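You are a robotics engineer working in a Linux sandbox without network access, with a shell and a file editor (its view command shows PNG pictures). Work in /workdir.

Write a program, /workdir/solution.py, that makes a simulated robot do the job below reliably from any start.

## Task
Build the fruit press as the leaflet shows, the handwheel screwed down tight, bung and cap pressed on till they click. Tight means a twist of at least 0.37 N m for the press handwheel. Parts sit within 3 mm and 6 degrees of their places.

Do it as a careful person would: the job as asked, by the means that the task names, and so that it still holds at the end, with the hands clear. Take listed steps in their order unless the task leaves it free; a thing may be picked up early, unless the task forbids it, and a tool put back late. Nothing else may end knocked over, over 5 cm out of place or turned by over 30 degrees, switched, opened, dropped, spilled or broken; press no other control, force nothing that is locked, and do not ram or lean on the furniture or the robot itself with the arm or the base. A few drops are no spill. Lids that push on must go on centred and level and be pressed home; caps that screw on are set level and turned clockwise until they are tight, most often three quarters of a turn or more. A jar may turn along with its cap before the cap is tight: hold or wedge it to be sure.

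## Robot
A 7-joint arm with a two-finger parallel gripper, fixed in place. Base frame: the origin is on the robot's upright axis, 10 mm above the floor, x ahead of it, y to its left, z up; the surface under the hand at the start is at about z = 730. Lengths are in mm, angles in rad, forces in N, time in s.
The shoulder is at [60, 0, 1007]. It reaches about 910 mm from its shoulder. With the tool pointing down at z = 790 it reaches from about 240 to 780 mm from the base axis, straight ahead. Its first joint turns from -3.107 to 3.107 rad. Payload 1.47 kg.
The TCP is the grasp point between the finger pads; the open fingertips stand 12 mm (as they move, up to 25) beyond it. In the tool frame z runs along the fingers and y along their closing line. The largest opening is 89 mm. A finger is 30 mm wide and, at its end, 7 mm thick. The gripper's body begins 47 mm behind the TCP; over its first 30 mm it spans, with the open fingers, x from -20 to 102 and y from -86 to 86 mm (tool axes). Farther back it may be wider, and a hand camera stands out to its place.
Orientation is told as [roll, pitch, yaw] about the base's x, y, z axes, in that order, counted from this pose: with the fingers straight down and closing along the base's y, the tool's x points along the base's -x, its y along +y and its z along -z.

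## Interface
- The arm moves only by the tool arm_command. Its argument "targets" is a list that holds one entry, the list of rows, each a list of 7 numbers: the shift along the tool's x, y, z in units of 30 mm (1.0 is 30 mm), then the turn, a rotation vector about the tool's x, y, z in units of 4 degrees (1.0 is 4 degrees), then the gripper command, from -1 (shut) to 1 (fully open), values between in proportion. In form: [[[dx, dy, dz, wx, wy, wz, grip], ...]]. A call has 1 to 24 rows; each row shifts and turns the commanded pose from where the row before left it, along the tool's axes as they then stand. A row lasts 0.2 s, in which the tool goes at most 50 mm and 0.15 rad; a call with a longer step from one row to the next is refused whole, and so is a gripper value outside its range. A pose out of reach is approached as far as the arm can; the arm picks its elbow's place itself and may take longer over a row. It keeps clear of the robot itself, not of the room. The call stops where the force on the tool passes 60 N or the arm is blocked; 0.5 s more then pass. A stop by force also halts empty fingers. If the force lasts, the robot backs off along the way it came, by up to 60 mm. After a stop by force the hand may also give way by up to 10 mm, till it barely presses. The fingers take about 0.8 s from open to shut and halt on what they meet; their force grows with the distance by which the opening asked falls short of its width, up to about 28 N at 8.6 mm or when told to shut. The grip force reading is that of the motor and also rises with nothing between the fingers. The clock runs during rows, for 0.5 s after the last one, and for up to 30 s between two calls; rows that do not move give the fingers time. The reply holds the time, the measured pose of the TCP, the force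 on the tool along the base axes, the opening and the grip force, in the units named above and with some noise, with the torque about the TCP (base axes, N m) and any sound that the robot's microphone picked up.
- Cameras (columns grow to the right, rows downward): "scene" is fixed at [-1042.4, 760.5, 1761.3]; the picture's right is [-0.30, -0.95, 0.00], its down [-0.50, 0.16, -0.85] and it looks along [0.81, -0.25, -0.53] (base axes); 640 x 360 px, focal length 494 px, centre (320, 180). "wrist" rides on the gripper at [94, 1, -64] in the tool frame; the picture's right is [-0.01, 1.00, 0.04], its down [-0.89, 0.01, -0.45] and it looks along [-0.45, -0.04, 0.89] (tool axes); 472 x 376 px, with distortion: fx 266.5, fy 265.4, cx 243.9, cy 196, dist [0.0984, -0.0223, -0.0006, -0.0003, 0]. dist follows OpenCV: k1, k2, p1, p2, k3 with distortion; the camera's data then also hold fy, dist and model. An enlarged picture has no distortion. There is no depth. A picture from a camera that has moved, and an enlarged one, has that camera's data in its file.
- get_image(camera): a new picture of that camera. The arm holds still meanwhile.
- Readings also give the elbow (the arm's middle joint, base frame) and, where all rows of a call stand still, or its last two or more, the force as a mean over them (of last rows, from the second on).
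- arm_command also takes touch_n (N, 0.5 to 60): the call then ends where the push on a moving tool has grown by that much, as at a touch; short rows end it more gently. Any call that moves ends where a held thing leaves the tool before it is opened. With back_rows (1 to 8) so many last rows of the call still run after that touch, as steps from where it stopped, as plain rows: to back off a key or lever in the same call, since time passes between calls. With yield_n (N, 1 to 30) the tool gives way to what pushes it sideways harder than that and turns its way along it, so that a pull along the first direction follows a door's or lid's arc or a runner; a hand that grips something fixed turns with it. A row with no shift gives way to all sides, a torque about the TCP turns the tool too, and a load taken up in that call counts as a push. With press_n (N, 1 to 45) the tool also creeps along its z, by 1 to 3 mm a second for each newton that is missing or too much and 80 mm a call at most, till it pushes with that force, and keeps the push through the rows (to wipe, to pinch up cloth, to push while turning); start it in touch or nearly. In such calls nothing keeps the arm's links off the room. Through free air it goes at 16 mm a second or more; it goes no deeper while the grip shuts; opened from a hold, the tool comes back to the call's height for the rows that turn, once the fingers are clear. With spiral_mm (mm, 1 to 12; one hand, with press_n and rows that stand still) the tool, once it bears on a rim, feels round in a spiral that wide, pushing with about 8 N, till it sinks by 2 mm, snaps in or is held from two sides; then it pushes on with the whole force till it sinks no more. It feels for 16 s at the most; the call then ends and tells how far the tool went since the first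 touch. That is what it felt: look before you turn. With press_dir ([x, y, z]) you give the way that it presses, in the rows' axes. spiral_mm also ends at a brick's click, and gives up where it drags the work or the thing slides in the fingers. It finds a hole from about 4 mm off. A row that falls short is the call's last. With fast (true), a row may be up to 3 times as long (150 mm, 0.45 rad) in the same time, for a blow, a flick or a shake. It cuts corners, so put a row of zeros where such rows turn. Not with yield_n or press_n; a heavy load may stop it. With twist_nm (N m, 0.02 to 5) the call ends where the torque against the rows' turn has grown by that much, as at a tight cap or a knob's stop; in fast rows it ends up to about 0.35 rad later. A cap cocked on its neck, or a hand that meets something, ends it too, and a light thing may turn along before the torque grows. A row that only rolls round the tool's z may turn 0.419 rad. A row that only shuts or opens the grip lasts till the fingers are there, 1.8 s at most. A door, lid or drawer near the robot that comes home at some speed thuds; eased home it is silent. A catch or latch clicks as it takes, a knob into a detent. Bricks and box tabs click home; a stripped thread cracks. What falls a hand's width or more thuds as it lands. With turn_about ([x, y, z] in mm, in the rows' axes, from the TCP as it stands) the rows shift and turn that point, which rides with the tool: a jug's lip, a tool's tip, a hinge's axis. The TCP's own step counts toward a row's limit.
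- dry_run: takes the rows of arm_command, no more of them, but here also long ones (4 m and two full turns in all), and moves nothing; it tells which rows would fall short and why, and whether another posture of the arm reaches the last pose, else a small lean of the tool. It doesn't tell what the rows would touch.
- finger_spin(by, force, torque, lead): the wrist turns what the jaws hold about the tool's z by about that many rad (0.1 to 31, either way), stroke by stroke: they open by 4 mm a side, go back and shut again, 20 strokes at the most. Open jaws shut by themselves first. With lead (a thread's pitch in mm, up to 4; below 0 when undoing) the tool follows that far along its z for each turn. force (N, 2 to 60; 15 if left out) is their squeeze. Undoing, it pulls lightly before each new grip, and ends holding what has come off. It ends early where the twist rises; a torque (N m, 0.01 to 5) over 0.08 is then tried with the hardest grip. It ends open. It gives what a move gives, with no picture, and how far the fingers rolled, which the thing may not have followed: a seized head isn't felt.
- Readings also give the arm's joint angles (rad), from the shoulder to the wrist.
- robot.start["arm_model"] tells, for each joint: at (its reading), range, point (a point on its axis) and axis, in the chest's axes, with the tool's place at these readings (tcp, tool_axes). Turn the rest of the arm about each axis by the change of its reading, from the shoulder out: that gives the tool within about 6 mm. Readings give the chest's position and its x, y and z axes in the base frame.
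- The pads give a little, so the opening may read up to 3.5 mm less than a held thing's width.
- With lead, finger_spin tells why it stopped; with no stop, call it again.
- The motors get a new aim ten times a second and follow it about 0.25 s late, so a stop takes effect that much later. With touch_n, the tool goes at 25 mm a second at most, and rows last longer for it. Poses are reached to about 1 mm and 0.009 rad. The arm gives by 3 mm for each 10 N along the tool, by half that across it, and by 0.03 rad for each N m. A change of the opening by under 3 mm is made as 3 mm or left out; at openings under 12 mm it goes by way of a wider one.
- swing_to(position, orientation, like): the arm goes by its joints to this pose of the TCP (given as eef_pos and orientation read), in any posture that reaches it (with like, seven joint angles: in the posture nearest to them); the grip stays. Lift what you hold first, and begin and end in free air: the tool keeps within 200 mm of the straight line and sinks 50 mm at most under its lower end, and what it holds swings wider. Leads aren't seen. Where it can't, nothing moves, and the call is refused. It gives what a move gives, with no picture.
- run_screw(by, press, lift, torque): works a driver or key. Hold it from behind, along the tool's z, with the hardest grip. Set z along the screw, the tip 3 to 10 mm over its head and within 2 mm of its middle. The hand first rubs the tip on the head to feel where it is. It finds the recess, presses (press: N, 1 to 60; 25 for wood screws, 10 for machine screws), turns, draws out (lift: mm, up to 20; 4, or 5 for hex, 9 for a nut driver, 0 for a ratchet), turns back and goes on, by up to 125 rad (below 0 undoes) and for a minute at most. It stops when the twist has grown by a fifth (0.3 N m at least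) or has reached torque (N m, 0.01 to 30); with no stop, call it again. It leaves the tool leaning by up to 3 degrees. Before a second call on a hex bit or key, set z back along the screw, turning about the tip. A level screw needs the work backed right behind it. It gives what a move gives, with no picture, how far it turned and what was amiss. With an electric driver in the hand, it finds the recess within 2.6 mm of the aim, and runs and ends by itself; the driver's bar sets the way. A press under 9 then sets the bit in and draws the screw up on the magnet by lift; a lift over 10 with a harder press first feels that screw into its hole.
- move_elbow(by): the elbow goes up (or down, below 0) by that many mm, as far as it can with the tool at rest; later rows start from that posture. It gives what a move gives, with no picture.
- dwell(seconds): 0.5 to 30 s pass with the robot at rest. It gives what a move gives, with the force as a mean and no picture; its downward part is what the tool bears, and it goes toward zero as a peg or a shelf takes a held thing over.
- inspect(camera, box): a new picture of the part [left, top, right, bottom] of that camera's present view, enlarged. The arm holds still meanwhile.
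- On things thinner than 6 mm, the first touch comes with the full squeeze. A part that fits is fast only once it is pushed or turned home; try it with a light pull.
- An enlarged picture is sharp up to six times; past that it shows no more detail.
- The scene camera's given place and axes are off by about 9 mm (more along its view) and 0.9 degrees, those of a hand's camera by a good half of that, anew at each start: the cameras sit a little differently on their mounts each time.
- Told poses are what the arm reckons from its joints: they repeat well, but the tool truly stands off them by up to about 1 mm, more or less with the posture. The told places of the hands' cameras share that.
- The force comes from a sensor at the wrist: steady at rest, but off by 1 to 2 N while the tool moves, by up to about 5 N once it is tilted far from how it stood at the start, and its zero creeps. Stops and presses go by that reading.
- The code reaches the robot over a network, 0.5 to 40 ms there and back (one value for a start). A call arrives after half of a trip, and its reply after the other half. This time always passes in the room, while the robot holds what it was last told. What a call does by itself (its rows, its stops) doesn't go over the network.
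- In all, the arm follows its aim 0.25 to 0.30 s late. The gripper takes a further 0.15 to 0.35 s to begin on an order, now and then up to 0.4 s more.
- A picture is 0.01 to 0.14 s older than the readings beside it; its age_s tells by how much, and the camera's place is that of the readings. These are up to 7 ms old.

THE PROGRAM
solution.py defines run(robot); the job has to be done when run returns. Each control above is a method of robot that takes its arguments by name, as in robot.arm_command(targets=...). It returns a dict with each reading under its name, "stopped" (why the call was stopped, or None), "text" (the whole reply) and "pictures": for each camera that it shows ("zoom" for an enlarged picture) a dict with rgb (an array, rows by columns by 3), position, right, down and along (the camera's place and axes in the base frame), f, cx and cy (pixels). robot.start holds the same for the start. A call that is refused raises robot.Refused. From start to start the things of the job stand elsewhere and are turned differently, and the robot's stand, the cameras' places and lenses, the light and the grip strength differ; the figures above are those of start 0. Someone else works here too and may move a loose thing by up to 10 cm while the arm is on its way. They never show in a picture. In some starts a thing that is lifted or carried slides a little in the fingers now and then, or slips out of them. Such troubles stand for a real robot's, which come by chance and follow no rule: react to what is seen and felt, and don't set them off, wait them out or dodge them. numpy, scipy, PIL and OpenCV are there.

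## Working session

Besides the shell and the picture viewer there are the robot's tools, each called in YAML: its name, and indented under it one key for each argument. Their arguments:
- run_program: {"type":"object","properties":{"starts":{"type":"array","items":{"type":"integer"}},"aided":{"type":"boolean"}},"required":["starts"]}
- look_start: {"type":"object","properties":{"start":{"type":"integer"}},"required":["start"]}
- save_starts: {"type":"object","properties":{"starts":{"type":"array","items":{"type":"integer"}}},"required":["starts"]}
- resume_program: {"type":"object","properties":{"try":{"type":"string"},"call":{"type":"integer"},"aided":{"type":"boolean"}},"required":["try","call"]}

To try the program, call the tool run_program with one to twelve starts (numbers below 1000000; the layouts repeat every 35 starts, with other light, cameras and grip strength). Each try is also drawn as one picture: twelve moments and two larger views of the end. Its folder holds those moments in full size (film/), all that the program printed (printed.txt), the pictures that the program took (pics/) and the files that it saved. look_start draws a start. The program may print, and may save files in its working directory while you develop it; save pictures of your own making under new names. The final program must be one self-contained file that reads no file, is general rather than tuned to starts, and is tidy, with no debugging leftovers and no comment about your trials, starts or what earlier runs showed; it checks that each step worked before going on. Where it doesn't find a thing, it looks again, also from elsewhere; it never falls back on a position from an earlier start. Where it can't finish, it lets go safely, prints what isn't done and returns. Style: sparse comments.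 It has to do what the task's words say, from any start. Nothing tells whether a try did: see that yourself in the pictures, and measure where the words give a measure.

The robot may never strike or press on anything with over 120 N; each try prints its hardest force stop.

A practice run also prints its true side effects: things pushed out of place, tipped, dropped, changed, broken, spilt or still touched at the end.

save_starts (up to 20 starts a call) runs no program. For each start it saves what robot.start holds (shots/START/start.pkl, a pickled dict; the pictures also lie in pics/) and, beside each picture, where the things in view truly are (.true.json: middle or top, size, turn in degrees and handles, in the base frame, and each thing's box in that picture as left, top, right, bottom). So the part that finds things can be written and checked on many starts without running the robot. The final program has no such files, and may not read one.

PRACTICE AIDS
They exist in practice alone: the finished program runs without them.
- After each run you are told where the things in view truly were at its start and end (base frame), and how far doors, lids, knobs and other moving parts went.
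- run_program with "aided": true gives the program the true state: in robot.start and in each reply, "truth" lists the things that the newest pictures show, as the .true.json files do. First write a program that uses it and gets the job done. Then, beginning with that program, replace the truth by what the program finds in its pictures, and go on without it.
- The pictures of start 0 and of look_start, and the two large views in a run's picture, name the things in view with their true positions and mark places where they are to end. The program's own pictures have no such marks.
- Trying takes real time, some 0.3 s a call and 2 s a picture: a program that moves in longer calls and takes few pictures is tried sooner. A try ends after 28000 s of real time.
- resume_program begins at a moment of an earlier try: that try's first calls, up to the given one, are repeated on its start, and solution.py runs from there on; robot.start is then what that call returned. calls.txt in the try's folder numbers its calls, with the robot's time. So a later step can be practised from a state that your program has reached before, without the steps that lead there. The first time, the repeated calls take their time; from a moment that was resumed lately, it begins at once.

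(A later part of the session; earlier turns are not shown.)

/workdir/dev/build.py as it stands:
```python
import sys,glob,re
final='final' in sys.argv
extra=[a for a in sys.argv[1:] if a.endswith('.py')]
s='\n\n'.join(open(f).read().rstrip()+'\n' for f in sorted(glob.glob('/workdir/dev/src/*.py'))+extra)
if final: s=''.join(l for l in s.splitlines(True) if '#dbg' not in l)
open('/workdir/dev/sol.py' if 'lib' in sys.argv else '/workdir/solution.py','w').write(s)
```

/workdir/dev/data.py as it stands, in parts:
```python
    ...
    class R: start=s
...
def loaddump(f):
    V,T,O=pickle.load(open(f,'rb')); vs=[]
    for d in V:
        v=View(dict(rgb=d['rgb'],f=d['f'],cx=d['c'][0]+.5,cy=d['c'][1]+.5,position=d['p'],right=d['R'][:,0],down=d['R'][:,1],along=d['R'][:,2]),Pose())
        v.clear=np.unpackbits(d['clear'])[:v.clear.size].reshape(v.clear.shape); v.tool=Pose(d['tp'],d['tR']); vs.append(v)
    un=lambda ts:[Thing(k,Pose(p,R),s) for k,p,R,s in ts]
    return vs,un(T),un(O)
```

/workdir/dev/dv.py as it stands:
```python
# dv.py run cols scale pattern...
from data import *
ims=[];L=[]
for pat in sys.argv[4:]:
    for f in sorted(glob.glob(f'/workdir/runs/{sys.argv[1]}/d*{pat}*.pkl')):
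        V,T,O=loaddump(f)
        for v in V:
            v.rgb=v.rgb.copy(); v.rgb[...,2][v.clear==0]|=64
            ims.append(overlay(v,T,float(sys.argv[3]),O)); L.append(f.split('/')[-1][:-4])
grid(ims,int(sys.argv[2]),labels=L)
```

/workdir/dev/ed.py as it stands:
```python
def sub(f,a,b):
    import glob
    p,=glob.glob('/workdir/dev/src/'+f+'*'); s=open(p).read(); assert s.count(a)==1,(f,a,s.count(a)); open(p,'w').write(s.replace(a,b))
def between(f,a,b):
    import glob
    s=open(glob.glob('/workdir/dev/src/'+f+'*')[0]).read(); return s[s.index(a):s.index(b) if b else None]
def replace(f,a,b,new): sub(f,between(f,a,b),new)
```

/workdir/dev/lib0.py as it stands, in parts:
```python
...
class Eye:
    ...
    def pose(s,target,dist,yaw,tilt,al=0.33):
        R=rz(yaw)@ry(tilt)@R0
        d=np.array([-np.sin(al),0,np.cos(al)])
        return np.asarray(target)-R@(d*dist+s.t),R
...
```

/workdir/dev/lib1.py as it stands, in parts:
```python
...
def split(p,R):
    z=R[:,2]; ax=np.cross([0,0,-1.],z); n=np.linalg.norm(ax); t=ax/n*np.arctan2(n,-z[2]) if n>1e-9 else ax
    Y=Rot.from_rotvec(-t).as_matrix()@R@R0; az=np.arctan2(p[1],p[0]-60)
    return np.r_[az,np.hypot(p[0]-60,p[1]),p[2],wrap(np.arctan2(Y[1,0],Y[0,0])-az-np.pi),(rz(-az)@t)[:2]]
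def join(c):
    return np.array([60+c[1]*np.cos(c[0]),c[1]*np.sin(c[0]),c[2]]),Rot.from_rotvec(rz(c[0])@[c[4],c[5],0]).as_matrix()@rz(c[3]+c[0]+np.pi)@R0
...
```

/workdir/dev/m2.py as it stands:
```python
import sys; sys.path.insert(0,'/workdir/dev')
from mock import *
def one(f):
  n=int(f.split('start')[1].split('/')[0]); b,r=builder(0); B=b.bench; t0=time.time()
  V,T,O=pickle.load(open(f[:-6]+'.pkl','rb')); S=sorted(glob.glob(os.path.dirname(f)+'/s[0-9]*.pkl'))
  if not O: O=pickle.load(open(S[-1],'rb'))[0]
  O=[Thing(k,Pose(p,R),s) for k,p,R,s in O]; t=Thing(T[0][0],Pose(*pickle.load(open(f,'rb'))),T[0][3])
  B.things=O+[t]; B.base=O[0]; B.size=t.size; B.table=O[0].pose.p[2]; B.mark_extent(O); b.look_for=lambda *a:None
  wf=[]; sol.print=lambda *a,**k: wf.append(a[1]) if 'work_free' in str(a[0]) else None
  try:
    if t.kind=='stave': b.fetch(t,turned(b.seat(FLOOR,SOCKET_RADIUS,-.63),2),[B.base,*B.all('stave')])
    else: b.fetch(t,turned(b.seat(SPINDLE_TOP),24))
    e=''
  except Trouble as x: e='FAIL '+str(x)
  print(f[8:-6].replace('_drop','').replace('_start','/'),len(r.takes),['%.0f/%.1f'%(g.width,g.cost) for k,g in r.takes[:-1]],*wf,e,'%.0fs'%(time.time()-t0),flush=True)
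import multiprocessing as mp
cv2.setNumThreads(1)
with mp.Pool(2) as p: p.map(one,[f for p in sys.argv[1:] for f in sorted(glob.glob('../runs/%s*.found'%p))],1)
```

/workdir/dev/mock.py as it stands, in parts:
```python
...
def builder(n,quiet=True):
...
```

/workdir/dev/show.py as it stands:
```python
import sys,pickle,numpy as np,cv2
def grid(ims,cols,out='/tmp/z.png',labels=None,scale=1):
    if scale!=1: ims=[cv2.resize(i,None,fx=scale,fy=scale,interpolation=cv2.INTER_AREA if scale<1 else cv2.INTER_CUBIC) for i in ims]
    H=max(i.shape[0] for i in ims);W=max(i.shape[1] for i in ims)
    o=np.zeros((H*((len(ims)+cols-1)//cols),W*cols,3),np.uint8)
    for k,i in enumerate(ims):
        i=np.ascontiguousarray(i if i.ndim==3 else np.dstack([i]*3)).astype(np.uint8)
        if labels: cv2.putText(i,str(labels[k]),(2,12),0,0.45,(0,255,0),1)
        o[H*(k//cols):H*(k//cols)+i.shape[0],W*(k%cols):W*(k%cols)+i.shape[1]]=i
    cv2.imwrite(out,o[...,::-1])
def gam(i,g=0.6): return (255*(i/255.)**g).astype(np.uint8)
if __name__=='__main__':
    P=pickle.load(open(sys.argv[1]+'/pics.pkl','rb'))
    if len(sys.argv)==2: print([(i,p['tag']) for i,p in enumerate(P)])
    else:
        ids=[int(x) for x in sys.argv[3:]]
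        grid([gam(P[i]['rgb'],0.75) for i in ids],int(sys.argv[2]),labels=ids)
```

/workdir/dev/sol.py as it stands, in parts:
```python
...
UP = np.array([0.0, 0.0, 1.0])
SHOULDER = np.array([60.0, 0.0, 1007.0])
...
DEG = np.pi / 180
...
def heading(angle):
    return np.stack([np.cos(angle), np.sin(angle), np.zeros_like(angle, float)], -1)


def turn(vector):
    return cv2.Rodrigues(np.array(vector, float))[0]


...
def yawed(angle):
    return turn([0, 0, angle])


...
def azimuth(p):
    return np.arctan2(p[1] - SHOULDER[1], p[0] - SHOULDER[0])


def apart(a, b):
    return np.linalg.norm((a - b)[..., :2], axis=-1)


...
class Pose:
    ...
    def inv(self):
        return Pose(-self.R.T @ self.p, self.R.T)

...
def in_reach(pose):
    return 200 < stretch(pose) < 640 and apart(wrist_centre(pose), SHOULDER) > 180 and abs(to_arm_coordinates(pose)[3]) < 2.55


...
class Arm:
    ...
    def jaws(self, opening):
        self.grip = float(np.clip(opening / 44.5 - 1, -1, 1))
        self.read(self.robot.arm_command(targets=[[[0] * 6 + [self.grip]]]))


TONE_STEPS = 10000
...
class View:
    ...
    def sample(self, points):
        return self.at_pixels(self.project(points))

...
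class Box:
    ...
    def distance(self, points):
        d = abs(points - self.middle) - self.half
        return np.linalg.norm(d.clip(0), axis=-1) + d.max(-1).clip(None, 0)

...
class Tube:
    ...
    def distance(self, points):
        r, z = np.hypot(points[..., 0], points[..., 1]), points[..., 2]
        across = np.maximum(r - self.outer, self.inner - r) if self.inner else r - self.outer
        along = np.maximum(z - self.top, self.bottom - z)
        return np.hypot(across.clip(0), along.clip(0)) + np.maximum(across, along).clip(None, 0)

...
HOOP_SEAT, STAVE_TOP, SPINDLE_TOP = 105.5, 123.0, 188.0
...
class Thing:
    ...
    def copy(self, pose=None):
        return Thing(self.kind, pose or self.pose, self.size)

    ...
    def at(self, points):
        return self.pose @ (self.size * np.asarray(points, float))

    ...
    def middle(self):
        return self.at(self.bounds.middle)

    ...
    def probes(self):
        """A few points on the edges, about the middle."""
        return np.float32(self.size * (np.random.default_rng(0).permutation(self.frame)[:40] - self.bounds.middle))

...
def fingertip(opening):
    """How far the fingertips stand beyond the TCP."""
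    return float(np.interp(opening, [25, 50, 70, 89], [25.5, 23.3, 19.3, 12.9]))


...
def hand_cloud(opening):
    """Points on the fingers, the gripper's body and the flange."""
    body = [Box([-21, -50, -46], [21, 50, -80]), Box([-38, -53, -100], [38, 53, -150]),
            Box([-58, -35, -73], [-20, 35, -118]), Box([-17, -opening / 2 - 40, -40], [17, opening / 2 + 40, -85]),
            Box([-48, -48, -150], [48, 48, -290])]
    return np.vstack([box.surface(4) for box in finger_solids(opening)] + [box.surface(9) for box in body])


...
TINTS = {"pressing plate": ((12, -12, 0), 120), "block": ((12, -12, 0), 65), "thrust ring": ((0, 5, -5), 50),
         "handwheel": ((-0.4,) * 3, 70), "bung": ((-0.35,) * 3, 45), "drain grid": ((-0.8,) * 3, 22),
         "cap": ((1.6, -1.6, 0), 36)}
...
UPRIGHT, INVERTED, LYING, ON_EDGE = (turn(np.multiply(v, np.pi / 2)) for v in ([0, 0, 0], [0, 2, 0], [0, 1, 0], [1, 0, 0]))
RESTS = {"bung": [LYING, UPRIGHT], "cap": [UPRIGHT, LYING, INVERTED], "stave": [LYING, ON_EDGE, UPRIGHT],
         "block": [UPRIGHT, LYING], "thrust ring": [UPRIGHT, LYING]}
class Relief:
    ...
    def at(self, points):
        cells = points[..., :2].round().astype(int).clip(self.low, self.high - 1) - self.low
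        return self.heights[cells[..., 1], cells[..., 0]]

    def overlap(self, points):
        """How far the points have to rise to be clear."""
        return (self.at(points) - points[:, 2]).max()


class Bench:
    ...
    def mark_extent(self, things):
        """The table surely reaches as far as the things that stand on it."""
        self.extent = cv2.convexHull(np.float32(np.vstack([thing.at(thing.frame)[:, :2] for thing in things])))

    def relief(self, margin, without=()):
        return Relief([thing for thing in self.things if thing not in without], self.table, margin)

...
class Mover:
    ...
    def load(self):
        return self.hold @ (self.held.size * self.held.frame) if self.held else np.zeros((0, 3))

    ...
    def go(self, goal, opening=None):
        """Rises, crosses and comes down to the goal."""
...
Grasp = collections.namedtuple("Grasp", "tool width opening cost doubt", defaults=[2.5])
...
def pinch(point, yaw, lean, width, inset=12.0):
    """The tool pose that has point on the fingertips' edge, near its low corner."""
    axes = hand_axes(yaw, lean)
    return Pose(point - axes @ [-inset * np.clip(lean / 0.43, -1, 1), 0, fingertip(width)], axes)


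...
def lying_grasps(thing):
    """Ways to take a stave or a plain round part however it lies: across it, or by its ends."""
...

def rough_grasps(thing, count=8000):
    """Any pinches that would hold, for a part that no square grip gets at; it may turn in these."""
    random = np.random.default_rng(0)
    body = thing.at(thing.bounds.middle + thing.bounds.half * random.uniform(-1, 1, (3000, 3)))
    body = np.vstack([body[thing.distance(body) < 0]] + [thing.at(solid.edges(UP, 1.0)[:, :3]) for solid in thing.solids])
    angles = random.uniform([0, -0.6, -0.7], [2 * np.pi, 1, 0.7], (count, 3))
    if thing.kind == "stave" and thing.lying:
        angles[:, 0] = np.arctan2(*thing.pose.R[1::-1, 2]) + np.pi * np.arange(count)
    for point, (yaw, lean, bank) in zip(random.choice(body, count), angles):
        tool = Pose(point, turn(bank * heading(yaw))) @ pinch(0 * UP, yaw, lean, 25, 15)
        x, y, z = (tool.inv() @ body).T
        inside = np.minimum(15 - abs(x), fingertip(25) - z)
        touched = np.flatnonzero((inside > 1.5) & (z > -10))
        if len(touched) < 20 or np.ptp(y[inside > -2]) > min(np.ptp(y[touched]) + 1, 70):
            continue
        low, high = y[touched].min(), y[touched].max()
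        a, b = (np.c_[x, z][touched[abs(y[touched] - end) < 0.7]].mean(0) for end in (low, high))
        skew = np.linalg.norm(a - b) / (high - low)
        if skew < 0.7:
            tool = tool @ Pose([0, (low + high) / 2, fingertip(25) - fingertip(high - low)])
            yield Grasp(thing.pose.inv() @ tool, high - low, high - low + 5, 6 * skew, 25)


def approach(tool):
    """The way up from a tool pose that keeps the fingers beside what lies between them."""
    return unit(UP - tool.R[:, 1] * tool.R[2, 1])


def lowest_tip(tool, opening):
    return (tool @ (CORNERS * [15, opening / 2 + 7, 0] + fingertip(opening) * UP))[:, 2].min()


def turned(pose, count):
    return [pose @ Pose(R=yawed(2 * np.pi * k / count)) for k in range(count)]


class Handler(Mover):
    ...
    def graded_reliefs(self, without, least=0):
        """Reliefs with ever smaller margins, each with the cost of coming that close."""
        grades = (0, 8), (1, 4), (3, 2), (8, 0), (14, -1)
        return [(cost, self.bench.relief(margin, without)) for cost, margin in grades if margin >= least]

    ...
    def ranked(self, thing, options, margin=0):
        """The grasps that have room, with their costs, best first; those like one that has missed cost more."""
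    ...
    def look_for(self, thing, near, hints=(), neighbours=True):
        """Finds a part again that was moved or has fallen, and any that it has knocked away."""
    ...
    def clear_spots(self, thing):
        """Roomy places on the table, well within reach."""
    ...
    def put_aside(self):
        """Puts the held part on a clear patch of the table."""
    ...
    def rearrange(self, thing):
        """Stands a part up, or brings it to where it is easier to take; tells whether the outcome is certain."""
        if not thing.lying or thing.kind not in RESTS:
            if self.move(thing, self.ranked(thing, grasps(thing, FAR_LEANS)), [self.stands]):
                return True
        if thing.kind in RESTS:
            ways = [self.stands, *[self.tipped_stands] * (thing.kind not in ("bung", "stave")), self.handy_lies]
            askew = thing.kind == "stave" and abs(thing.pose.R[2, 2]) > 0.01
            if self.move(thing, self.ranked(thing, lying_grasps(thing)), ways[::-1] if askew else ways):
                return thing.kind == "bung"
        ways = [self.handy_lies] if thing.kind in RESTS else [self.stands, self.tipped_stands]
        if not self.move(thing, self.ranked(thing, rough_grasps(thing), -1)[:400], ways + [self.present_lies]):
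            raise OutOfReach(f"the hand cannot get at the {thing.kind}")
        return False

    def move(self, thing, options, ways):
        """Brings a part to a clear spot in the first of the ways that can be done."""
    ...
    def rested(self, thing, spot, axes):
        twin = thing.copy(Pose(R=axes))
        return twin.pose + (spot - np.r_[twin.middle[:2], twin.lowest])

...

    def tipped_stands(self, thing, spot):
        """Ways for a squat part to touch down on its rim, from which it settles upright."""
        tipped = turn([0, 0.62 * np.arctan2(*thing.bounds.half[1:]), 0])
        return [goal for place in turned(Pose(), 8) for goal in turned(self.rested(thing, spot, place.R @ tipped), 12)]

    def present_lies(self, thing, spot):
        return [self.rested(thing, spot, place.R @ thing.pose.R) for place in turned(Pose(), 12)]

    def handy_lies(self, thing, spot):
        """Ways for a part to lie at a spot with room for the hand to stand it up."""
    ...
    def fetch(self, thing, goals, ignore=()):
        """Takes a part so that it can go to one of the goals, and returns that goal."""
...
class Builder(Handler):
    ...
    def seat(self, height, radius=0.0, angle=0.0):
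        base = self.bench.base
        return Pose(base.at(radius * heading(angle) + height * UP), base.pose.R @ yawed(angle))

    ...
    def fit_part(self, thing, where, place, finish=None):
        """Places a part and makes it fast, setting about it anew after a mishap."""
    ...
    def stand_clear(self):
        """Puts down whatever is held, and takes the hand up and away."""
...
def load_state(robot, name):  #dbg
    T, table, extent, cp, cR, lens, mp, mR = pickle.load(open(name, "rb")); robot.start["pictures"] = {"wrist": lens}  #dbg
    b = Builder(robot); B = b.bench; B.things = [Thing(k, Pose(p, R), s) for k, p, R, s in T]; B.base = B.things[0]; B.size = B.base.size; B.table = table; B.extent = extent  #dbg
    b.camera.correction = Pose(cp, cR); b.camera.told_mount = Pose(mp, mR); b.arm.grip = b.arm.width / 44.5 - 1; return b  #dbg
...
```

```bash
cd /workdir/dev; cp -r src /tmp/src_056; cat > /tmp/p1.py <<'EOF'
import sys; sys.path.insert(0,'/workdir/dev')
from ed import *
replace('h_','def rough_grasps(','def approach(','''def rough_grasp(thing, body, point, yaw, lean, bank):
    """The pinch with a fingertip's corner at point, or None where it would not hold the points of the body."""
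    tool = Pose(point, turn(bank * heading(yaw))) @ pinch(0 * UP, yaw, lean, 25, 15)
    x, y, z = (tool.inv() @ body).T
    inside = np.minimum(15 - abs(x), fingertip(25) - z)
    touched = np.flatnonzero((inside > 1.5) & (z > -10))
    if len(touched) < 20 or np.ptp(y[inside > -2]) > min(np.ptp(y[touched]) + 1, 70) or np.ptp(y[touched]) < 5:
        return None
    low, high = y[touched].min(), y[touched].max()
    a, b = (np.c_[x, z, inside][touched[abs(y[touched] - end) < 0.7]].mean(0) for end in (low, high))
    skew, bite = apart(a, b) / (high - low), min(a[2], b[2])
    if skew > 0.7:
        return None
    tool = tool @ Pose([0, (low + high) / 2, fingertip(25) - fingertip(high - low)])
    return Grasp(thing.pose.inv() @ tool, high - low, high - low + 5, 6 * skew + 6 / bite, 25)


def rough_grasps(thing, relief, count=8000):
    """Any pinches that would hold, bred toward those with room; the part may turn in these."""
    random = np.random.default_rng(0)
    body = thing.at(thing.bounds.middle + thing.bounds.half * random.uniform(-1, 1, (3000, 3)))
    edges = [thing.at(solid.edges(UP, 1.0)[:, :3]) for solid in thing.solids]
    body = np.vstack([body[thing.distance(body) < 0], *edges])
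    trials = np.c_[random.choice(body, count), random.uniform([0, -0.6, -0.7], [2 * np.pi, 1, 0.7], (count, 3))]
    steps = np.array([3, 3, 3, 0.15, 0.15, 0.15])
    if thing.kind == "stave" and thing.lying:
        trials[:, 3], steps[3] = np.arctan2(*thing.pose.R[1::-1, 2]) + np.pi * (np.arange(count) % 2), 0
    for spread in (1, 0.6, 0.3, 0.15, 0):
        niches = collections.defaultdict(list)
        for trial in trials:
            grasp = rough_grasp(thing, body, trial[:3], *trial[3:])
            if grasp:
                cloud = thing.pose @ grasp.tool @ hand_cloud(round(grasp.opening))
                crowding = (relief.at(cloud) - cloud[:, 2]).clip(0, 5).sum()
                niches[trial[3] // 0.8, trial[4] > 0].append((crowding + grasp.cost, trial, grasp))
        best = [entry for niche in niches.values() for entry in sorted(niche, key=lambda entry: entry[0])[:4]]
        yield from (grasp for _, _, grasp in best)
        trials = [trial + spread * steps * random.normal(size=6) for _, trial, _ in best * 40]


''')
sub('h_','''        ways = [self.handy_lies] if thing.kind in RESTS else [self.stands, self.tipped_stands]
        if not self.move(thing, self.ranked(thing, rough_grasps(thing), -1)[:400], ways + [self.present_lies]):
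''','''        ways = [self.stands, self.tipped_stands] * squat + [self.handy_lies, self.present_lies]
        if not self.move(thing, self.ranked(thing, rough_grasps(thing, self.bench.relief(2, [thing])), -1), ways):
''')
sub('h_','''*[self.tipped_stands] * (thing.kind not in ("bung", "stave")), self.handy_lies]''','''*[self.tipped_stands] * squat, self.handy_lies]''')
sub('h_','''        if not thing.lying or thing.kind not in RESTS:
''','''        squat = thing.kind not in ("bung", "stave")
        if not thing.lying or thing.kind not in RESTS:
''')
EOF
python3 m2.py 050 > /tmp/m2_old.txt 2>&1; python3 /tmp/p1.py; python3 build.py lib; python3 m2.py 050 > /tmp/m2_new.txt 2>&1; wc -l /tmp/m2_*.txt; diff <(sed 's/ [0-9]*s$//' /tmp/m2_old.txt | sort) <(sed 's/ [0-9]*s$//' /tmp/m2_new.txt | sort); ls ../runs/*/*.found | cut -d/ -f3 | cut -d_ -f1 | uniq -c
```

```text
0 /tmp/m2_new.txt
0 /tmp/m2_old.txt
0 total
      2 048
      1 049
     18 050
      2 051
```

```bash
cd /workdir/dev; mv src src_new; cp -r /tmp/src_056 src; python3 build.py lib; python3 m2.py '0*/' > /tmp/m2_old.txt 2>&1; rm -r src; mv src_new src; python3 build.py lib; python3 m2.py '0*/' > /tmp/m2_new.txt 2>&1; wc -l /tmp/m2_*.txt; diff <(sed 's/ [0-9]*s$//' /tmp/m2_old.txt | sort) <(sed 's/ [0-9]*s$//' /tmp/m2_new.txt | sort); grep FAIL /tmp/m2_new.txt
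```

```text
Still running in the background as job /tmp/bash_jobs.1000/4b5f59134aca (pid 13270).
```

```bash
cd /workdir/dev; ls -d src*; wc -l /tmp/m2_*.txt; tail -5 /tmp/m2_old.txt; ps aux --sort=-%cpu | head -5 | cut -c1-150; free -m
```

```text
src
  14 /tmp/m2_new.txt
  23 /tmp/m2_old.txt
  37 total
050/22/d011_stave 3 ['9/1.3', '9/4.5']  5s
050/22/d015_cap 4 ['20/0.2', '21/3.0', '21/0.5']  17s
051/0/d017_look_stave 3 ['28/5.7', '28/4.3']  5s
051/11/d049_look_stave 2 ['26/7.3']  2s
050/20/d014_cap 6 ['20/0.1', '20/0.1', '20/0.1', '20/0.1', '20/0.1'] FAIL no grip was found for the cap 784s
USER       PID %CPU %MEM    VSZ   RSS TTY      STAT START   TIME COMMAND
root         1  0.3  0.3  66548 14368 ?        S<Ll 00:55   3:39 /process_api --firecracker-init --addr 0.0.0.0:2024 --max-ws-buffer-size 32768 --bloc
               total        used        free      shared  buff/cache   available
Mem:            3983         533        3222          13         490        3449
Swap:              0           0           0
```

```bash
sleep 420; cd /workdir/dev; wc -l /tmp/m2_new.txt; diff <(sed 's/ [0-9]*s$//' /tmp/m2_old.txt | sort) <(sed 's/ [0-9]*s$//' /tmp/m2_new.txt | sort)
```

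```text
22 /tmp/m2_new.txt
12c12
< 050/18/d022_cap 6 ['21/0.2', '21/0.1', '21/0.1', '21/0.1', '21/0.1'] FAIL no grip was found for the cap
---
> 050/18/d022_cap 6 ['21/0.9', '21/0.7', '21/0.7', '21/0.7', '21/0.7'] FAIL no grip was found for the cap
15,16c15
< 050/20/d008_stave 4 ['25/3.2', '9/3.2', '9/1.6'] 
< 050/20/d014_cap 6 ['20/0.1', '20/0.1', '20/0.1', '20/0.1', '20/0.1'] FAIL no grip was found for the cap
---
> 050/20/d008_stave 3 ['9/3.2', '9/2.1'] 
18c17
< 050/21/d015_cap 4 ['20/0.3', '20/2.9', '20/0.5'] 
---
> 050/21/d015_cap 4 ['26/0.8', '20/2.9', '20/0.5'] 
21c20
< 050/22/d015_cap 4 ['20/0.2', '21/3.0', '21/0.5'] 
---
> 050/22/d015_cap 4 ['21/3.3', '21/3.0', '21/0.5'] 
```

```bash
cd /workdir/dev; pkill -f m2.py; cat > g2.py <<'EOF'
from mock import *
import cProfile,pstats
for f in ['../runs/050_start18/d022_drop_cap.found','../runs/050_start20/d014_drop_cap.found']:
  b,r=builder(0); B=b.bench
  V,T,O=pickle.load(open(f[:-6]+'.pkl','rb'))
  O=[Thing(k,Pose(p,R),s) for k,p,R,s in O]; t=Thing(T[0][0],Pose(*pickle.load(open(f,'rb'))),T[0][3])
  B.things=O+[t]; B.base=O[0]; B.size=t.size; B.table=O[0].pose.p[2]; B.mark_extent(O)
  print(t.middle,t.pose.tilt/DEG,t.lowest-B.table,apart(t.middle,SHOULDER),apart(t.middle,B.base.pose.p),sorted([(round(o.distance(t.middle[None])[0]),o.kind) for o in O])[:3])
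EOF
python3 g2.py
```

```text
[517.3 302.6 756.1] 180.0 8.456138894795913 548.3217824340971 141.0390565354968 [(26, 'handwheel'), (41, 'base'), (85, 'thrust ring')]
[197.9 401.6 757.7] 180.0 -0.015885924146346042 424.6393176686453 202.35555160912224 [(103, 'base'), (154, 'rack'), (163, 'drain grid')]
```

```bash
cd /workdir/dev; cat >> g2.py <<'EOF'
  t0=time.time(); G=list(lying_grasps(t)); R=b.ranked(t,G); print(len(G),len(R),time.time()-t0)
  spots=list(itertools.islice(b.clear_spots(t),6))
  for sp in spots[:2]:
    t0=time.time(); L=b.handy_lies(t,sp); print(len(L),time.time()-t0)
    tw=t.copy(b.rested(t,sp,LYING)); g=list(lying_grasps(tw)); print(len(g),sorted({round(x.tool.R[2,2],2) for x in g}))
EOF
python3 g2.py
```

```text
[517.3 302.6 756.1] 180.0 8.456138894795913 548.3217824340971 141.0390565354968 [(26, 'handwheel'), (41, 'base'), (85, 'thrust ring')]
1392 556 2.48224139213562
36 0.3796358108520508
346 [np.float64(-0.84), np.float64(-0.71), np.float64(-0.54), np.float64(-0.5), np.float64(-0.26), np.float64(-0.1), np.float64(-0.0), np.float64(0.1), np.float64(0.26), np.float64(0.5), np.float64(0.54), np.float64(0.71), np.float64(0.84)]
36 0.3917672634124756
346 [np.float64(-0.84), np.float64(-0.71), np.float64(-0.54), np.float64(-0.5), np.float64(-0.26), np.float64(-0.1), np.float64(-0.0), np.float64(0.1), np.float64(0.26), np.float64(0.5), np.float64(0.54), np.float64(0.71), np.float64(0.84)]
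[197.9 401.6 757.7] 180.0 -0.015885924146346042 424.6393176686453 202.35555160912224 [(103, 'base'), (154, 'rack'), (163, 'drain grid')]
1392 910 1.9408009052276611
108 0.2313525676727295
346 [np.float64(-0.84), np.float64(-0.71), np.float64(-0.54), np.float64(-0.5), np.float64(-0.26), np.float64(-0.1), np.float64(-0.0), np.float64(0.1), np.float64(0.26), np.float64(0.5), np.float64(0.54), np.float64(0.71), np.float64(0.84)]
36 0.40634870529174805
346 [np.float64(-0.84), np.float64(-0.71), np.float64(-0.54), np.float64(-0.5), np.float64(-0.26), np.float64(-0.1), np.float64(-0.0), np.float64(0.1), np.float64(0.26), np.float64(0.5), np.float64(0.54), np.float64(0.71), np.float64(0.84)]
```

```bash
cd /workdir/dev; cat >> g2.py <<'EOF'
    there=b.graded_reliefs([t]); n=0; ov=[]
    for c,gr in R:
      for goal in L:
        p=goal@gr.tool
        if p.R[2,2]<-.42 and abs(p.R[2,1])<.75:
          ov.append((round(there[3][1].overlap(b.cloud(p,gr.width,gr.width+7)),1),bool(in_reach(p)),round(p.R[2,2],2),round(p.R[2,1],2),round(p.R[2,0],2),round(lowest_tip(p,gr.width)-B.table,1)))
    print(len(ov),np.array(sorted(ov)[:4]).tolist())
EOF
python3 g2.py | grep -v float64
```

```text
[517.3 302.6 756.1] 180.0 8.456138894795913 548.3217824340971 141.0390565354968 [(26, 'handwheel'), (41, 'base'), (85, 'thrust ring')]
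1392 556 2.489654779434204
36 0.39402031898498535
2601 [[1.8, 0.0, -0.84, -0.0, -0.54, -0.8], [1.8, 0.0, -0.84, -0.0, -0.54, -0.8], [1.8, 0.0, -0.84, -0.0, -0.54, -0.8], [1.8, 0.0, -0.84, -0.0, -0.54, -0.8]]
36 0.395449161529541
2601 [[43.9, 1.0, -0.84, -0.0, -0.54, -0.8], [43.9, 1.0, -0.84, -0.0, -0.54, -0.8], [43.9, 1.0, -0.84, -0.0, -0.54, -0.8], [43.9, 1.0, -0.84, -0.0, -0.54, -0.8]]
[197.9 401.6 757.7] 180.0 -0.015885924146346042 424.6393176686453 202.35555160912224 [(103, 'base'), (154, 'rack'), (163, 'drain grid')]
1392 910 1.9293513298034668
108 0.23261332511901855
15822 [[1.9, 1.0, -0.84, -0.0, -0.54, -0.9], [1.9, 1.0, -0.84, -0.0, -0.54, -0.9], [1.9, 1.0, -0.84, -0.0, -0.54, -0.9], [1.9, 1.0, -0.84, -0.0, -0.54, -0.9]]
36 0.4117286205291748
5274 [[1.9, 0.0, -0.84, -0.0, -0.54, -0.9], [1.9, 0.0, -0.84, -0.0, -0.54, -0.9], [1.9, 0.0, -0.84, -0.0, -0.54, -0.9], [1.9, 0.0, -0.84, -0.0, -0.54, -0.9]]
```

```bash
cd /workdir/dev; cat > /tmp/p2.py <<'EOF'
import sys; sys.path.insert(0,'/workdir/dev')
from ed import *
replace('h_','    def tipped_stands(','    def present_lies(','''    def tipped_stands(self, thing, spot):
        """Ways for a squat part to touch down on its rim and settle upright, or on its side if it is upside down."""
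        tilt = 108 * DEG if thing.pose.tilt > 2.5 else 0.62 * np.arctan2(*thing.bounds.half[1:])
        rests = [self.rested(thing, spot, place.R @ turn([0, tilt, 0])) for place in turned(Pose(), 8)]
        return [goal for rest in rests for goal in turned(rest, 12)]

''')
EOF
python3 /tmp/p2.py; python3 build.py lib
cat > m4.py <<'EOF'
from mock import *
def scene(name):
  b,r=builder(0); B=b.bench
  if name.endswith('found'):
    V,T,O=pickle.load(open(name[:-6]+'.pkl','rb')); O=[Thing(k,Pose(p,R),s) for k,p,R,s in O]; t=Thing(T[0][0],Pose(*pickle.load(open(name,'rb'))),T[0][3])
  else:
    V,T,O=loaddump('../runs/056_start59/d077_near_thrustring.pkl'); t=T[0]
  B.base=O[0]; B.size=s=t.size; B.table=O[0].pose.p[2]; B.mark_extent(O)
  def case(kind,rest,rad,ang,z=34):
    t=Thing(kind,Pose(),s); seat=b.seat(z,rad,ang); t.pose=b.rested(t,seat.p,seat.R@rest); return t
  a0=np.arctan2(*(B.base.pose.inv()@t.middle)[1::-1])
  t=dict(capup=case('cap',UPRIGHT,86,a0),capup2=case('cap',UPRIGHT,86,a0+1.6),capup3=case('cap',UPRIGHT,86,a0+3.1),caplt=case('cap',ON_EDGE,88,a0-1.6),caplr=case('cap',LYING,86,a0+2.4)).get(name,t)
  B.things=O+[t]; return b,r,t
def one(name):
  b,r,t=scene(name); B=b.bench; t0=time.time(); log=[]
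  def lf(th,*a):
    log.append(round(th.pose.tilt/DEG)); ax=th.pose.R[:,2]
    th.pose=b.rested(th,np.r_[th.middle[:2],B.table],UPRIGHT if th.pose.tilt<.8 else yawed(np.arctan2(ax[1],ax[0]))@LYING if th.pose.tilt<2.2 else INVERTED)
  b.look_for=lf
  try: b.fetch(t,turned(b.seat(SPINDLE_TOP),24)); e=''
  except Trouble as x: e='FAIL '+str(x)
  print(name[-22:],log,['%.0f/%.1f/%d'%(g.width,g.cost,g.doubt) for k,g in r.takes[:-1]],e,'%.0fs'%(time.time()-t0),flush=True)
import multiprocessing as mp
cv2.setNumThreads(1)
with mp.Pool(2) as p: p.map(one,['../runs/050_start18/d022_drop_cap.found','../runs/050_start20/d014_drop_cap.found','ring','capup','capup2','capup3','caplt','caplr'],1)
EOF
timeout 550 python3 m4.py
```

```text
18/d022_drop_cap.found [108, 29] ['20/2.4/2', '20/2.8/2']  11s
20/d014_drop_cap.found [108, 29] ['20/2.0/2', '20/2.4/2']  14s
capup [0] ['21/3.4/25']  8s
capup2 [0] ['22/2.3/25']  8s
capup3 [] [] FAIL the hand cannot get at the cap 7s
caplt [90, 29] ['19/2.2/25', '21/3.1/2']  12s
caplr [] [] FAIL the hand cannot get at the cap 6s
ring [108, 48, 48, 48, 48, 48] ['34/3.3/25', '35/3.6/2', '35/3.4/2', '35/3.4/2', '35/3.4/2'] FAIL no grip was found for the thrust ring 45s
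```

```bash
cd /workdir; grep -n " 84[0-9]\.\| 82[4-7]\." runs/056_start59/calls.txt | cut -c1-120; cat dev/e16.py; cat dev/build.py
```

```text
580:580 824.6 s arm_command
581:581 825.7 s arm_command
582:582 826.1 s dry_run
583:583 826.2 s dry_run
584:584 827.4 s arm_command
591:591 840.1 s arm_command
592:592 841.5 s swing_to
593:593 843.2 s arm_command
594:594 843.2 s dry_run
595:595 846.7 s arm_command
596:596 846.7 s inspect
597:597 846.8 s dry_run
def run(robot):
    import os
    n=os.getcwd().split('start')[-1].split('_')[0]
    b=load_state(robot,f'/workdir/runs/042_start{n}/s17.pkl'); a=b.arm; B=b.bench
    w,seat,*_=list(b.steps())[17]
    b.fit_part(w,seat,b.start_wheel); b.screw_wheel(w,seat)
    b.stand_clear()
    print(' '*3000)
import sys,glob,re
final='final' in sys.argv
extra=[a for a in sys.argv[1:] if a.endswith('.py')]
s='\n\n'.join(open(f).read().rstrip()+'\n' for f in sorted(glob.glob('/workdir/dev/src/*.py'))+extra)
if final: s=''.join(l for l in s.splitlines(True) if '#dbg' not in l)
open('/workdir/dev/sol.py' if 'lib' in sys.argv else '/workdir/solution.py','w').write(s)
```

```bash
cd /workdir; cat > dev/e19.py <<'EOF'
def run(robot):
    b=load_state(robot,'/workdir/runs/056_start59/s16.pkl'); a=b.arm; B=b.bench
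    S=list(b.steps()); ring=S[16][0]
    b.look_for(ring,np.array([285.,-419,800]))
    b.fit_part(*S[16]); print("RING DONE")
    cap=S[18][0]
    def aside(thing, seat):
        b.fetch(thing, turned(b.seat(SPINDLE_TOP), 24)); b.put_aside()
    for ang in (2.2,-2.0):
        goal=b.fetch(cap,turned(b.seat(SPINDLE_TOP),24)); c=b.seat(150).p; p=c+86*heading(azimuth(c)+ang)
        b.go(Pose(p,goal.R)@b.hold.inv()+30*UP); a.jaws(40); b.held=None; print("DROP cap")
        b.look_for(cap,p)
        try: b.fit_part(cap,S[18][1],aside); print("CAP BACK")
        except Trouble as t: print("FAILED",t); break
    b.stand_clear()
    print(' '*3000)
EOF
python3 dev/build.py dev/e19.py
```

```text
(no output)
```

resume_program:
  try: "056_start59"
  call: 593

```text
start 59: the program crashed; ended at 1496 s after 466 calls; force stops 0; side effects: none; picture: runs/057_start59/film.png
truly, at the start (base frame, mm): oak stave middle [677.0, -393.0, 800.0], turned 93.0 degrees; oak stave middle [634.0, -395.0, 800.0], turned 93.0 degrees; oak stave middle [592.0, -397.0, 800.0], turned 93.0 degrees; oak stave middle [549.0, -399.0, 800.0], turned 93.0 degrees; oak stave middle [506.0, -401.0, 800.0], turned 93.0 degrees; oak stave middle [680.0, -458.0, 800.0], turned 93.0 degrees; oak stave middle [637.0, -460.0, 800.0], turned -89.0 degrees; oak stave middle [595.0, -462.0, 800.0], turned 93.0 degrees; oak stave middle [552.0, -464.0, 800.0], turned 93.0 degrees; oak stave middle [509.0, -466.0, 800.0], turned 93.0 degrees; basket hoop middle [89.0, -449.0, 758.0], turned -179.0 degrees; drain grid middle [-140.0, -479.0, 756.0], turned 39.0 degrees; pressing plate middle [181.0, -630.0, 778.0], turned 168.0 degrees; pressing block middle [-131.0, -698.0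, 758.0], turned 164.0 degrees; pressing block middle [-63.0, -424.0, 758.0], turned 138.0 degrees; thrust ring middle [263.0, -373.0, 752.0], turned -177.0 degrees
truly, at the end (base frame, mm): oak stave middle [376.0, -470.0, 828.0], turned 131.0 degrees; oak stave middle [383.0, -539.0, 828.0], turned 59.0 degrees; oak stave middle [320.0, -566.0, 828.0], turned 169.0 degrees; oak stave middle [274.0, -515.0, 828.0], turned 95.0 degrees; oak stave middle [309.0, -456.0, 828.0], turned -158.0 degrees; oak stave middle [391.0, -503.0, 828.0], turned 95.0 degrees; oak stave middle [356.0, -562.0, 828.0], turned 24.0 degrees; oak stave middle [289.0, -548.0, 828.0], turned 132.0 degrees; oak stave middle [282.0, -480.0, 828.0], turned 60.0 degrees; oak stave middle [344.0, -453.0, 828.0], turned 167.0 degrees; basket hoop middle [332.0, -509.0, 866.0], turned -157.0 degrees; drain grid middle [333.0, -509.0, 790.0], turned -67.0 degrees; pressing plate middle [332.0, -510.0, 829.0], turned -174.0 degrees; pressing block middle [332.0, -510.0, 870.0], turned -29.0 degrees; pressing block middle [331.0, -510.0, 890.0], turned -25.0 degrees; thrust ring middle [333.0, -509.0, 905.0], turned -94.0 degrees
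entify ['0.51', '0.18', '0.52', '0.53', '0.16', '0.52', '0.52'] []
   look_for thrust ring 0.53 [ 227.4 -727.7  796.2] [ 0.   0.  27.6] tilt 59 low 30.7
thrust ring: the hand cannot get at the thrust ring
   untwist [-1.339, 0.906, -0.176, 0.714, 0.286, 1.546, 1.461]
   identify ['0.65', '0.29', '0.00', '0.37', '0.64', '0.65', '0.65', '0.07'] []
   identify ['0.14', '0.52', '0.52', '0.51', '0.30', '0.52', '0.52'] []
   look_for thrust ring 0.52 [ 227.1 -727.7  796.1] [-0.2 -0.  27.5] tilt 59 low 30.6
thrust ring: the hand cannot get at the thrust ring
   untwist [-1.342, 0.913, -0.169, 0.702, 0.281, 1.55, 1.463]
   identify ['0.64', '0.31', '0.65', '0.37', '0.64', '0.64', '0.65', '0.07'] []
   identify ['0.41', '0.33', '0.33', '0.33', '0.16', '0.24', '0.33'] []
   look_for thrust ring 0.41 [ 227.6 -727.4  795.5] [ 0.5  0.3 26.9] tilt 62 low 29.9
thrust ring: the hand cannot get at the thrust ring
   untwist [-1.293, 0.915, -0.295, 0.712, 0.382, 1.559, 1.431]
   identify ['0.36', '0.64', '0.00', '0.64', '0.36', '0.64', '0.64', '0.09'] []
   identify ['0.24', '0.37', '0.43', '0.42', '0.36', '0.15', '0.36'] []
   look_for thrust ring 0.43 [ 227.4 -727.5  795.5] [-0.2 -0.1 26.9] tilt 61 low 29.7
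thrust ring: the hand cannot get at the thrust ring
   untwist [-1.356, 0.927, -0.14, 0.672, 0.262, 1.566, 1.47]
   identify ['0.65', '0.65', '0.66', '0.34', '0.37', '0.66', '0.65', '0.08'] []
   identify ['0.38', '0.39', '0.35', '0.18', '0.17', '0.38', '0.51'] []
   look_for thrust ring 0.51 [ 227.2 -727.7  796. ] [-0.2 -0.2 27.3] tilt 59 low 30.5
thrust ring: the hand cannot get at the thrust ring
Traceback (most recent call last):
  File "solution.py", line 2100, in run
    b.fit_part(*S[16]); print("RING DONE")
    ~~~~~~~~~~^^^^^^^^
  File "solution.py", line 2033, in fit_part
    raise mishap
  File "solution.py", line 2019, in fit_part
    place(thing, seat)
    ~~~~~^^^^^^^^^^^^^
  File "solution.py", line 1754, in thread
    goal = self.fetch(thing, turned(deepest, 24))
  File "solution.py", line 1655, in fetch
    if not self.rearrange(thing):
           ~~~~~~~~~~~~~~^^^^^^^
  File "solution.py", line 1604, in rearrange
    raise OutOfReach(f"the hand cannot get at the {thing.kind}")
<run_path>.OutOfReach: the hand cannot get at the thrust ring
```

```bash
cd /workdir; head -40 runs/057_start59/printed.txt | cut -c1-190; ls runs/057_start59/*.pkl | head -20 | xargs -n1 basename | tr '\n' ' '
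```

```text
   identify ['0.20', '0.25', '0.26', '0.24', '0.23', '0.00'] []
   identify ['0.19', '0.23', '0.12', '0.22', '0.12', '0.24'] []
   look_for thrust ring 0.24 [ 287.1 -416.   795.2] [ 2.1  3.  26.6] tilt 92 low 29.1
   identify ['0.34', '0.33', '0.34', '0.33', '0.01'] []
   identify ['0.31', '0.28', '0.29', '0.30', '0.31', '0.29'] []
   look_for thrust ring 0.31 [ 188.5 -626.5  771.2] [ 61.1 -46.2   2.6] tilt 91 low 5.3
   plan 3.9 [ -1.4 639.6 790.1  -0.    0.   -0. ] [ -1.5 527.5 778.    1.5   0.7  -0.1]
   check thrust ring 0.25 [1.7 1.2 0. ] yaw 2.6 tilt 90.0 s 0.999 twin 0.25
thrust ring: the thrust ring does not show where it was
   identify ['0.59', '0.49', '0.34', '0.60', '0.37', '0.47', '0.30', '0.04'] []
   identify ['0.51', '0.18', '0.42', '0.51', '0.50', '0.13', '0.44'] []
   look_for thrust ring 0.51 [ 227.2 -727.7  796. ] [  38.7 -101.1   27.4] tilt 121 low 30.5
thrust ring: the hand cannot get at the thrust ring
   untwist [-1.391, 0.915, -0.04, 0.693, 0.183, 1.55, 1.494]
   identify ['0.65', '0.65', '0.65', '0.36', '0.37', '0.65', '0.65', '0.07'] []
   identify ['0.17', '0.42', '0.34', '0.42', '0.42', '0.24', '0.36'] []
   look_for thrust ring 0.42 [ 227.5 -727.4  795.4] [ 0.3  0.3 26.8] tilt 119 low 29.7
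thrust ring: the hand cannot get at the thrust ring
   untwist [-1.354, 0.925, -0.143, 0.675, 0.26, 1.566, 1.47]
   identify ['0.64', '0.50', '0.65', '0.35', '0.65', '0.33', '0.65', '0.09'] []
   identify ['0.23', '0.35', '0.35', '0.48', '0.48', '0.10', '0.48'] []
   look_for thrust ring 0.48 [ 227.4 -727.7  796. ] [-0.1 -0.3 27.4] tilt 59 low 30.4
thrust ring: the hand cannot get at the thrust ring
   untwist [-1.297, 0.935, -0.302, 0.677, 0.391, 1.576, 1.429]
   identify ['0.46', '0.29', '0.52', '0.30', '0.41', '0.38', '0.51', '0.05'] []
   identify ['0.51', '0.18', '0.52', '0.53', '0.16', '0.52', '0.52'] []
   look_for thrust ring 0.53 [ 227.4 -727.7  796.2] [ 0.   0.  27.6] tilt 59 low 30.7
thrust ring: the hand cannot get at the thrust ring
   untwist [-1.339, 0.906, -0.176, 0.714, 0.286, 1.546, 1.461]
   identify ['0.65', '0.29', '0.00', '0.37', '0.64', '0.65', '0.65', '0.07'] []
   identify ['0.14', '0.52', '0.52', '0.51', '0.30', '0.52', '0.52'] []
   look_for thrust ring 0.52 [ 227.1 -727.7  796.1] [-0.2 -0.  27.5] tilt 59 low 30.6
thrust ring: the hand cannot get at the thrust ring
   untwist [-1.342, 0.913, -0.169, 0.702, 0.281, 1.55, 1.463]
   identify ['0.64', '0.31', '0.65', '0.37', '0.64', '0.64', '0.65', '0.07'] []
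   identify ['0.41', '0.33', '0.33', '0.33', '0.16', '0.24', '0.33'] []
   look_for thrust ring 0.41 [ 227.6 -727.4  795.5] [ 0.5  0.3 26.9] tilt 62 low 29.9
thrust ring: the hand cannot get at the thrust ring
   untwist [-1.293, 0.915, -0.295, 0.712, 0.382, 1.559, 1.431]
   identify ['0.36', '0.64', '0.00', '0.64', '0.36', '0.64', '0.64', '0.09'] []
d001_look_thrustring.pkl d002_near_thrustring.pkl d003_look_thrustring.pkl d004_near_thrustring.pkl d005_check_thrustring.pkl d006_look_thrustring.pkl d007_near_thrustring.pkl d008_look_thrustring.pkl d009_near_thrustring.pkl d010_look_thrustring.pkl d011_near_thrustring.pkl d012_look_thrustring.pkl d013_near_thrustring.pkl d014_look_thrustring.pkl d015_near_thrustring.pkl d016_look_thrustring.pkl d017_near_thrustring.pkl d018_look_thrustring.pkl d019_near_thrustring.pkl d020_look_thrustring.pkl 
```

```bash
cd /workdir/dev; python3 dv.py 057_start59 5 0.7 004_near 007_near 001_look
```

```text
(no output)
```

View /tmp/z.png

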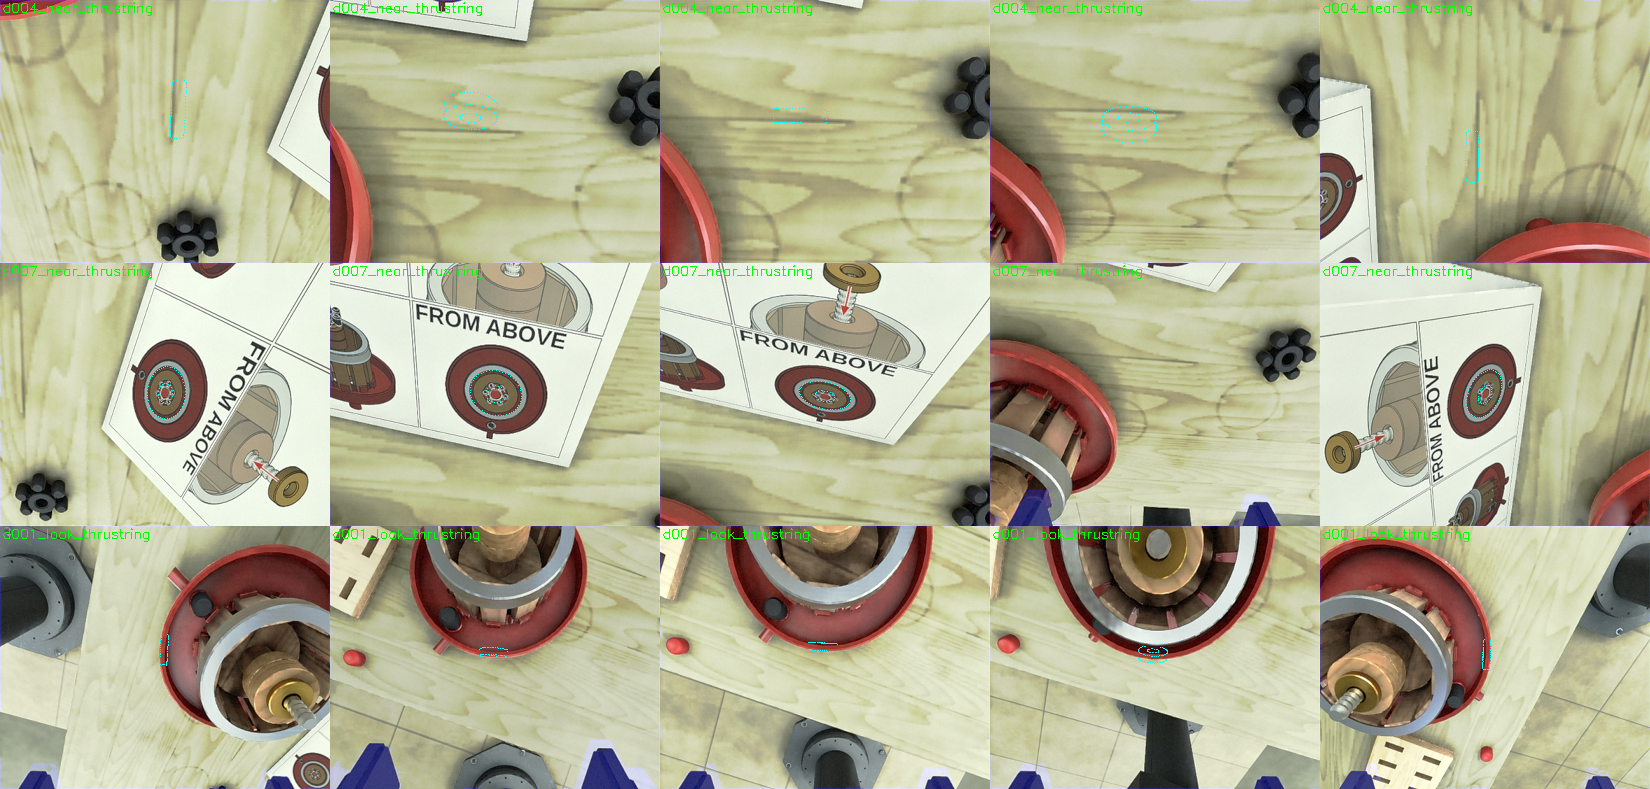

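```bash
cd /workdir/dev; cat > g3.py <<'EOF'
from data import *
import collections
rows=collections.defaultdict(list)
for f in sorted(glob.glob('../runs/05[2-7]*/d*_near_*.pkl')):
    if 'stave' in f or 'hoop' in f: continue
    V,T,O=loaddump(f); t=T[0]
    P=sorted(glob.glob(os.path.dirname(f)+'/d*_check_*.pkl'))
    P=[p for p in P if 'stave' not in p][:4] or [f]
    wood=np.median(np.vstack([loaddump(p)[0][0].packed[::8,::8].reshape(-1,3) for p in P]),0)/TONE_STEPS
    pts=t.middle+0.7*t.probes@t.pose.R.T
    tone=np.vstack([a[u] for a,u in (v.sample(pts[None]) for v in V)])
    ex=np.median((tone-wood)@TINTS[t.kind][0])
    rows[t.kind].append('%s/%s:%.2f'%(f.split('/')[2].replace('_start','.')[1:],f.split('/')[3][1:4],ex))
for k,v in rows.items(): print(k,' '.join(v))
EOF
python3 g3.py
```

```text
bung 52.19/007:1.23 52.21/004:1.48 54.35/002:1.10 54.36/007:1.17 54.41/002:1.02 54.44/002:1.55 56.55/002:1.37 56.56/007:1.21 56.58/007:1.39
handwheel 52.19/062:1.49 52.21/002:1.33 52.21/057:1.34 54.37/078:1.47 56.50/070:1.04 56.58/002:1.50
cap 52.19/067:1.83 52.20/061:1.33 52.20/065:1.40 52.21/062:1.86 52.21/066:1.43 52.21/069:2.01 52.21/073:1.81 52.21/076:1.91 52.21/080:1.80 52.21/083:1.61 52.21/087:1.65 52.21/091:1.77 52.22/056:1.55 54.37/087:1.62
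drain grid 52.20/003:0.48 56.55/010:-0.56
thrust ring 52.20/005:2.81 56.46/070:2.60 56.46/073:2.70 56.56/002:-0.55 56.56/004:1.54 56.58/073:1.75 56.59/063:2.10 56.59/065:1.77 56.59/067:2.09 56.59/069:1.72 56.59/071:1.83 56.59/073:1.97 56.59/075:2.08 56.59/077:1.90 57.59/002:-1.52 57.59/004:-0.30 57.59/007:-0.62 57.59/009:-0.62 57.59/011:-0.65 57.59/013:-0.62 57.59/015:-0.65 57.59/017:-0.49 57.59/019:-0.56 57.59/021:-0.59
pressing plate 52.20/056:2.17 52.22/051:0.51 54.41/058:2.54 54.45/091:1.24 56.53/002:-0.82
block 54.42/042:2.20 54.43/063:2.86 56.51/092:3.07 56.53/069:-0.78
```

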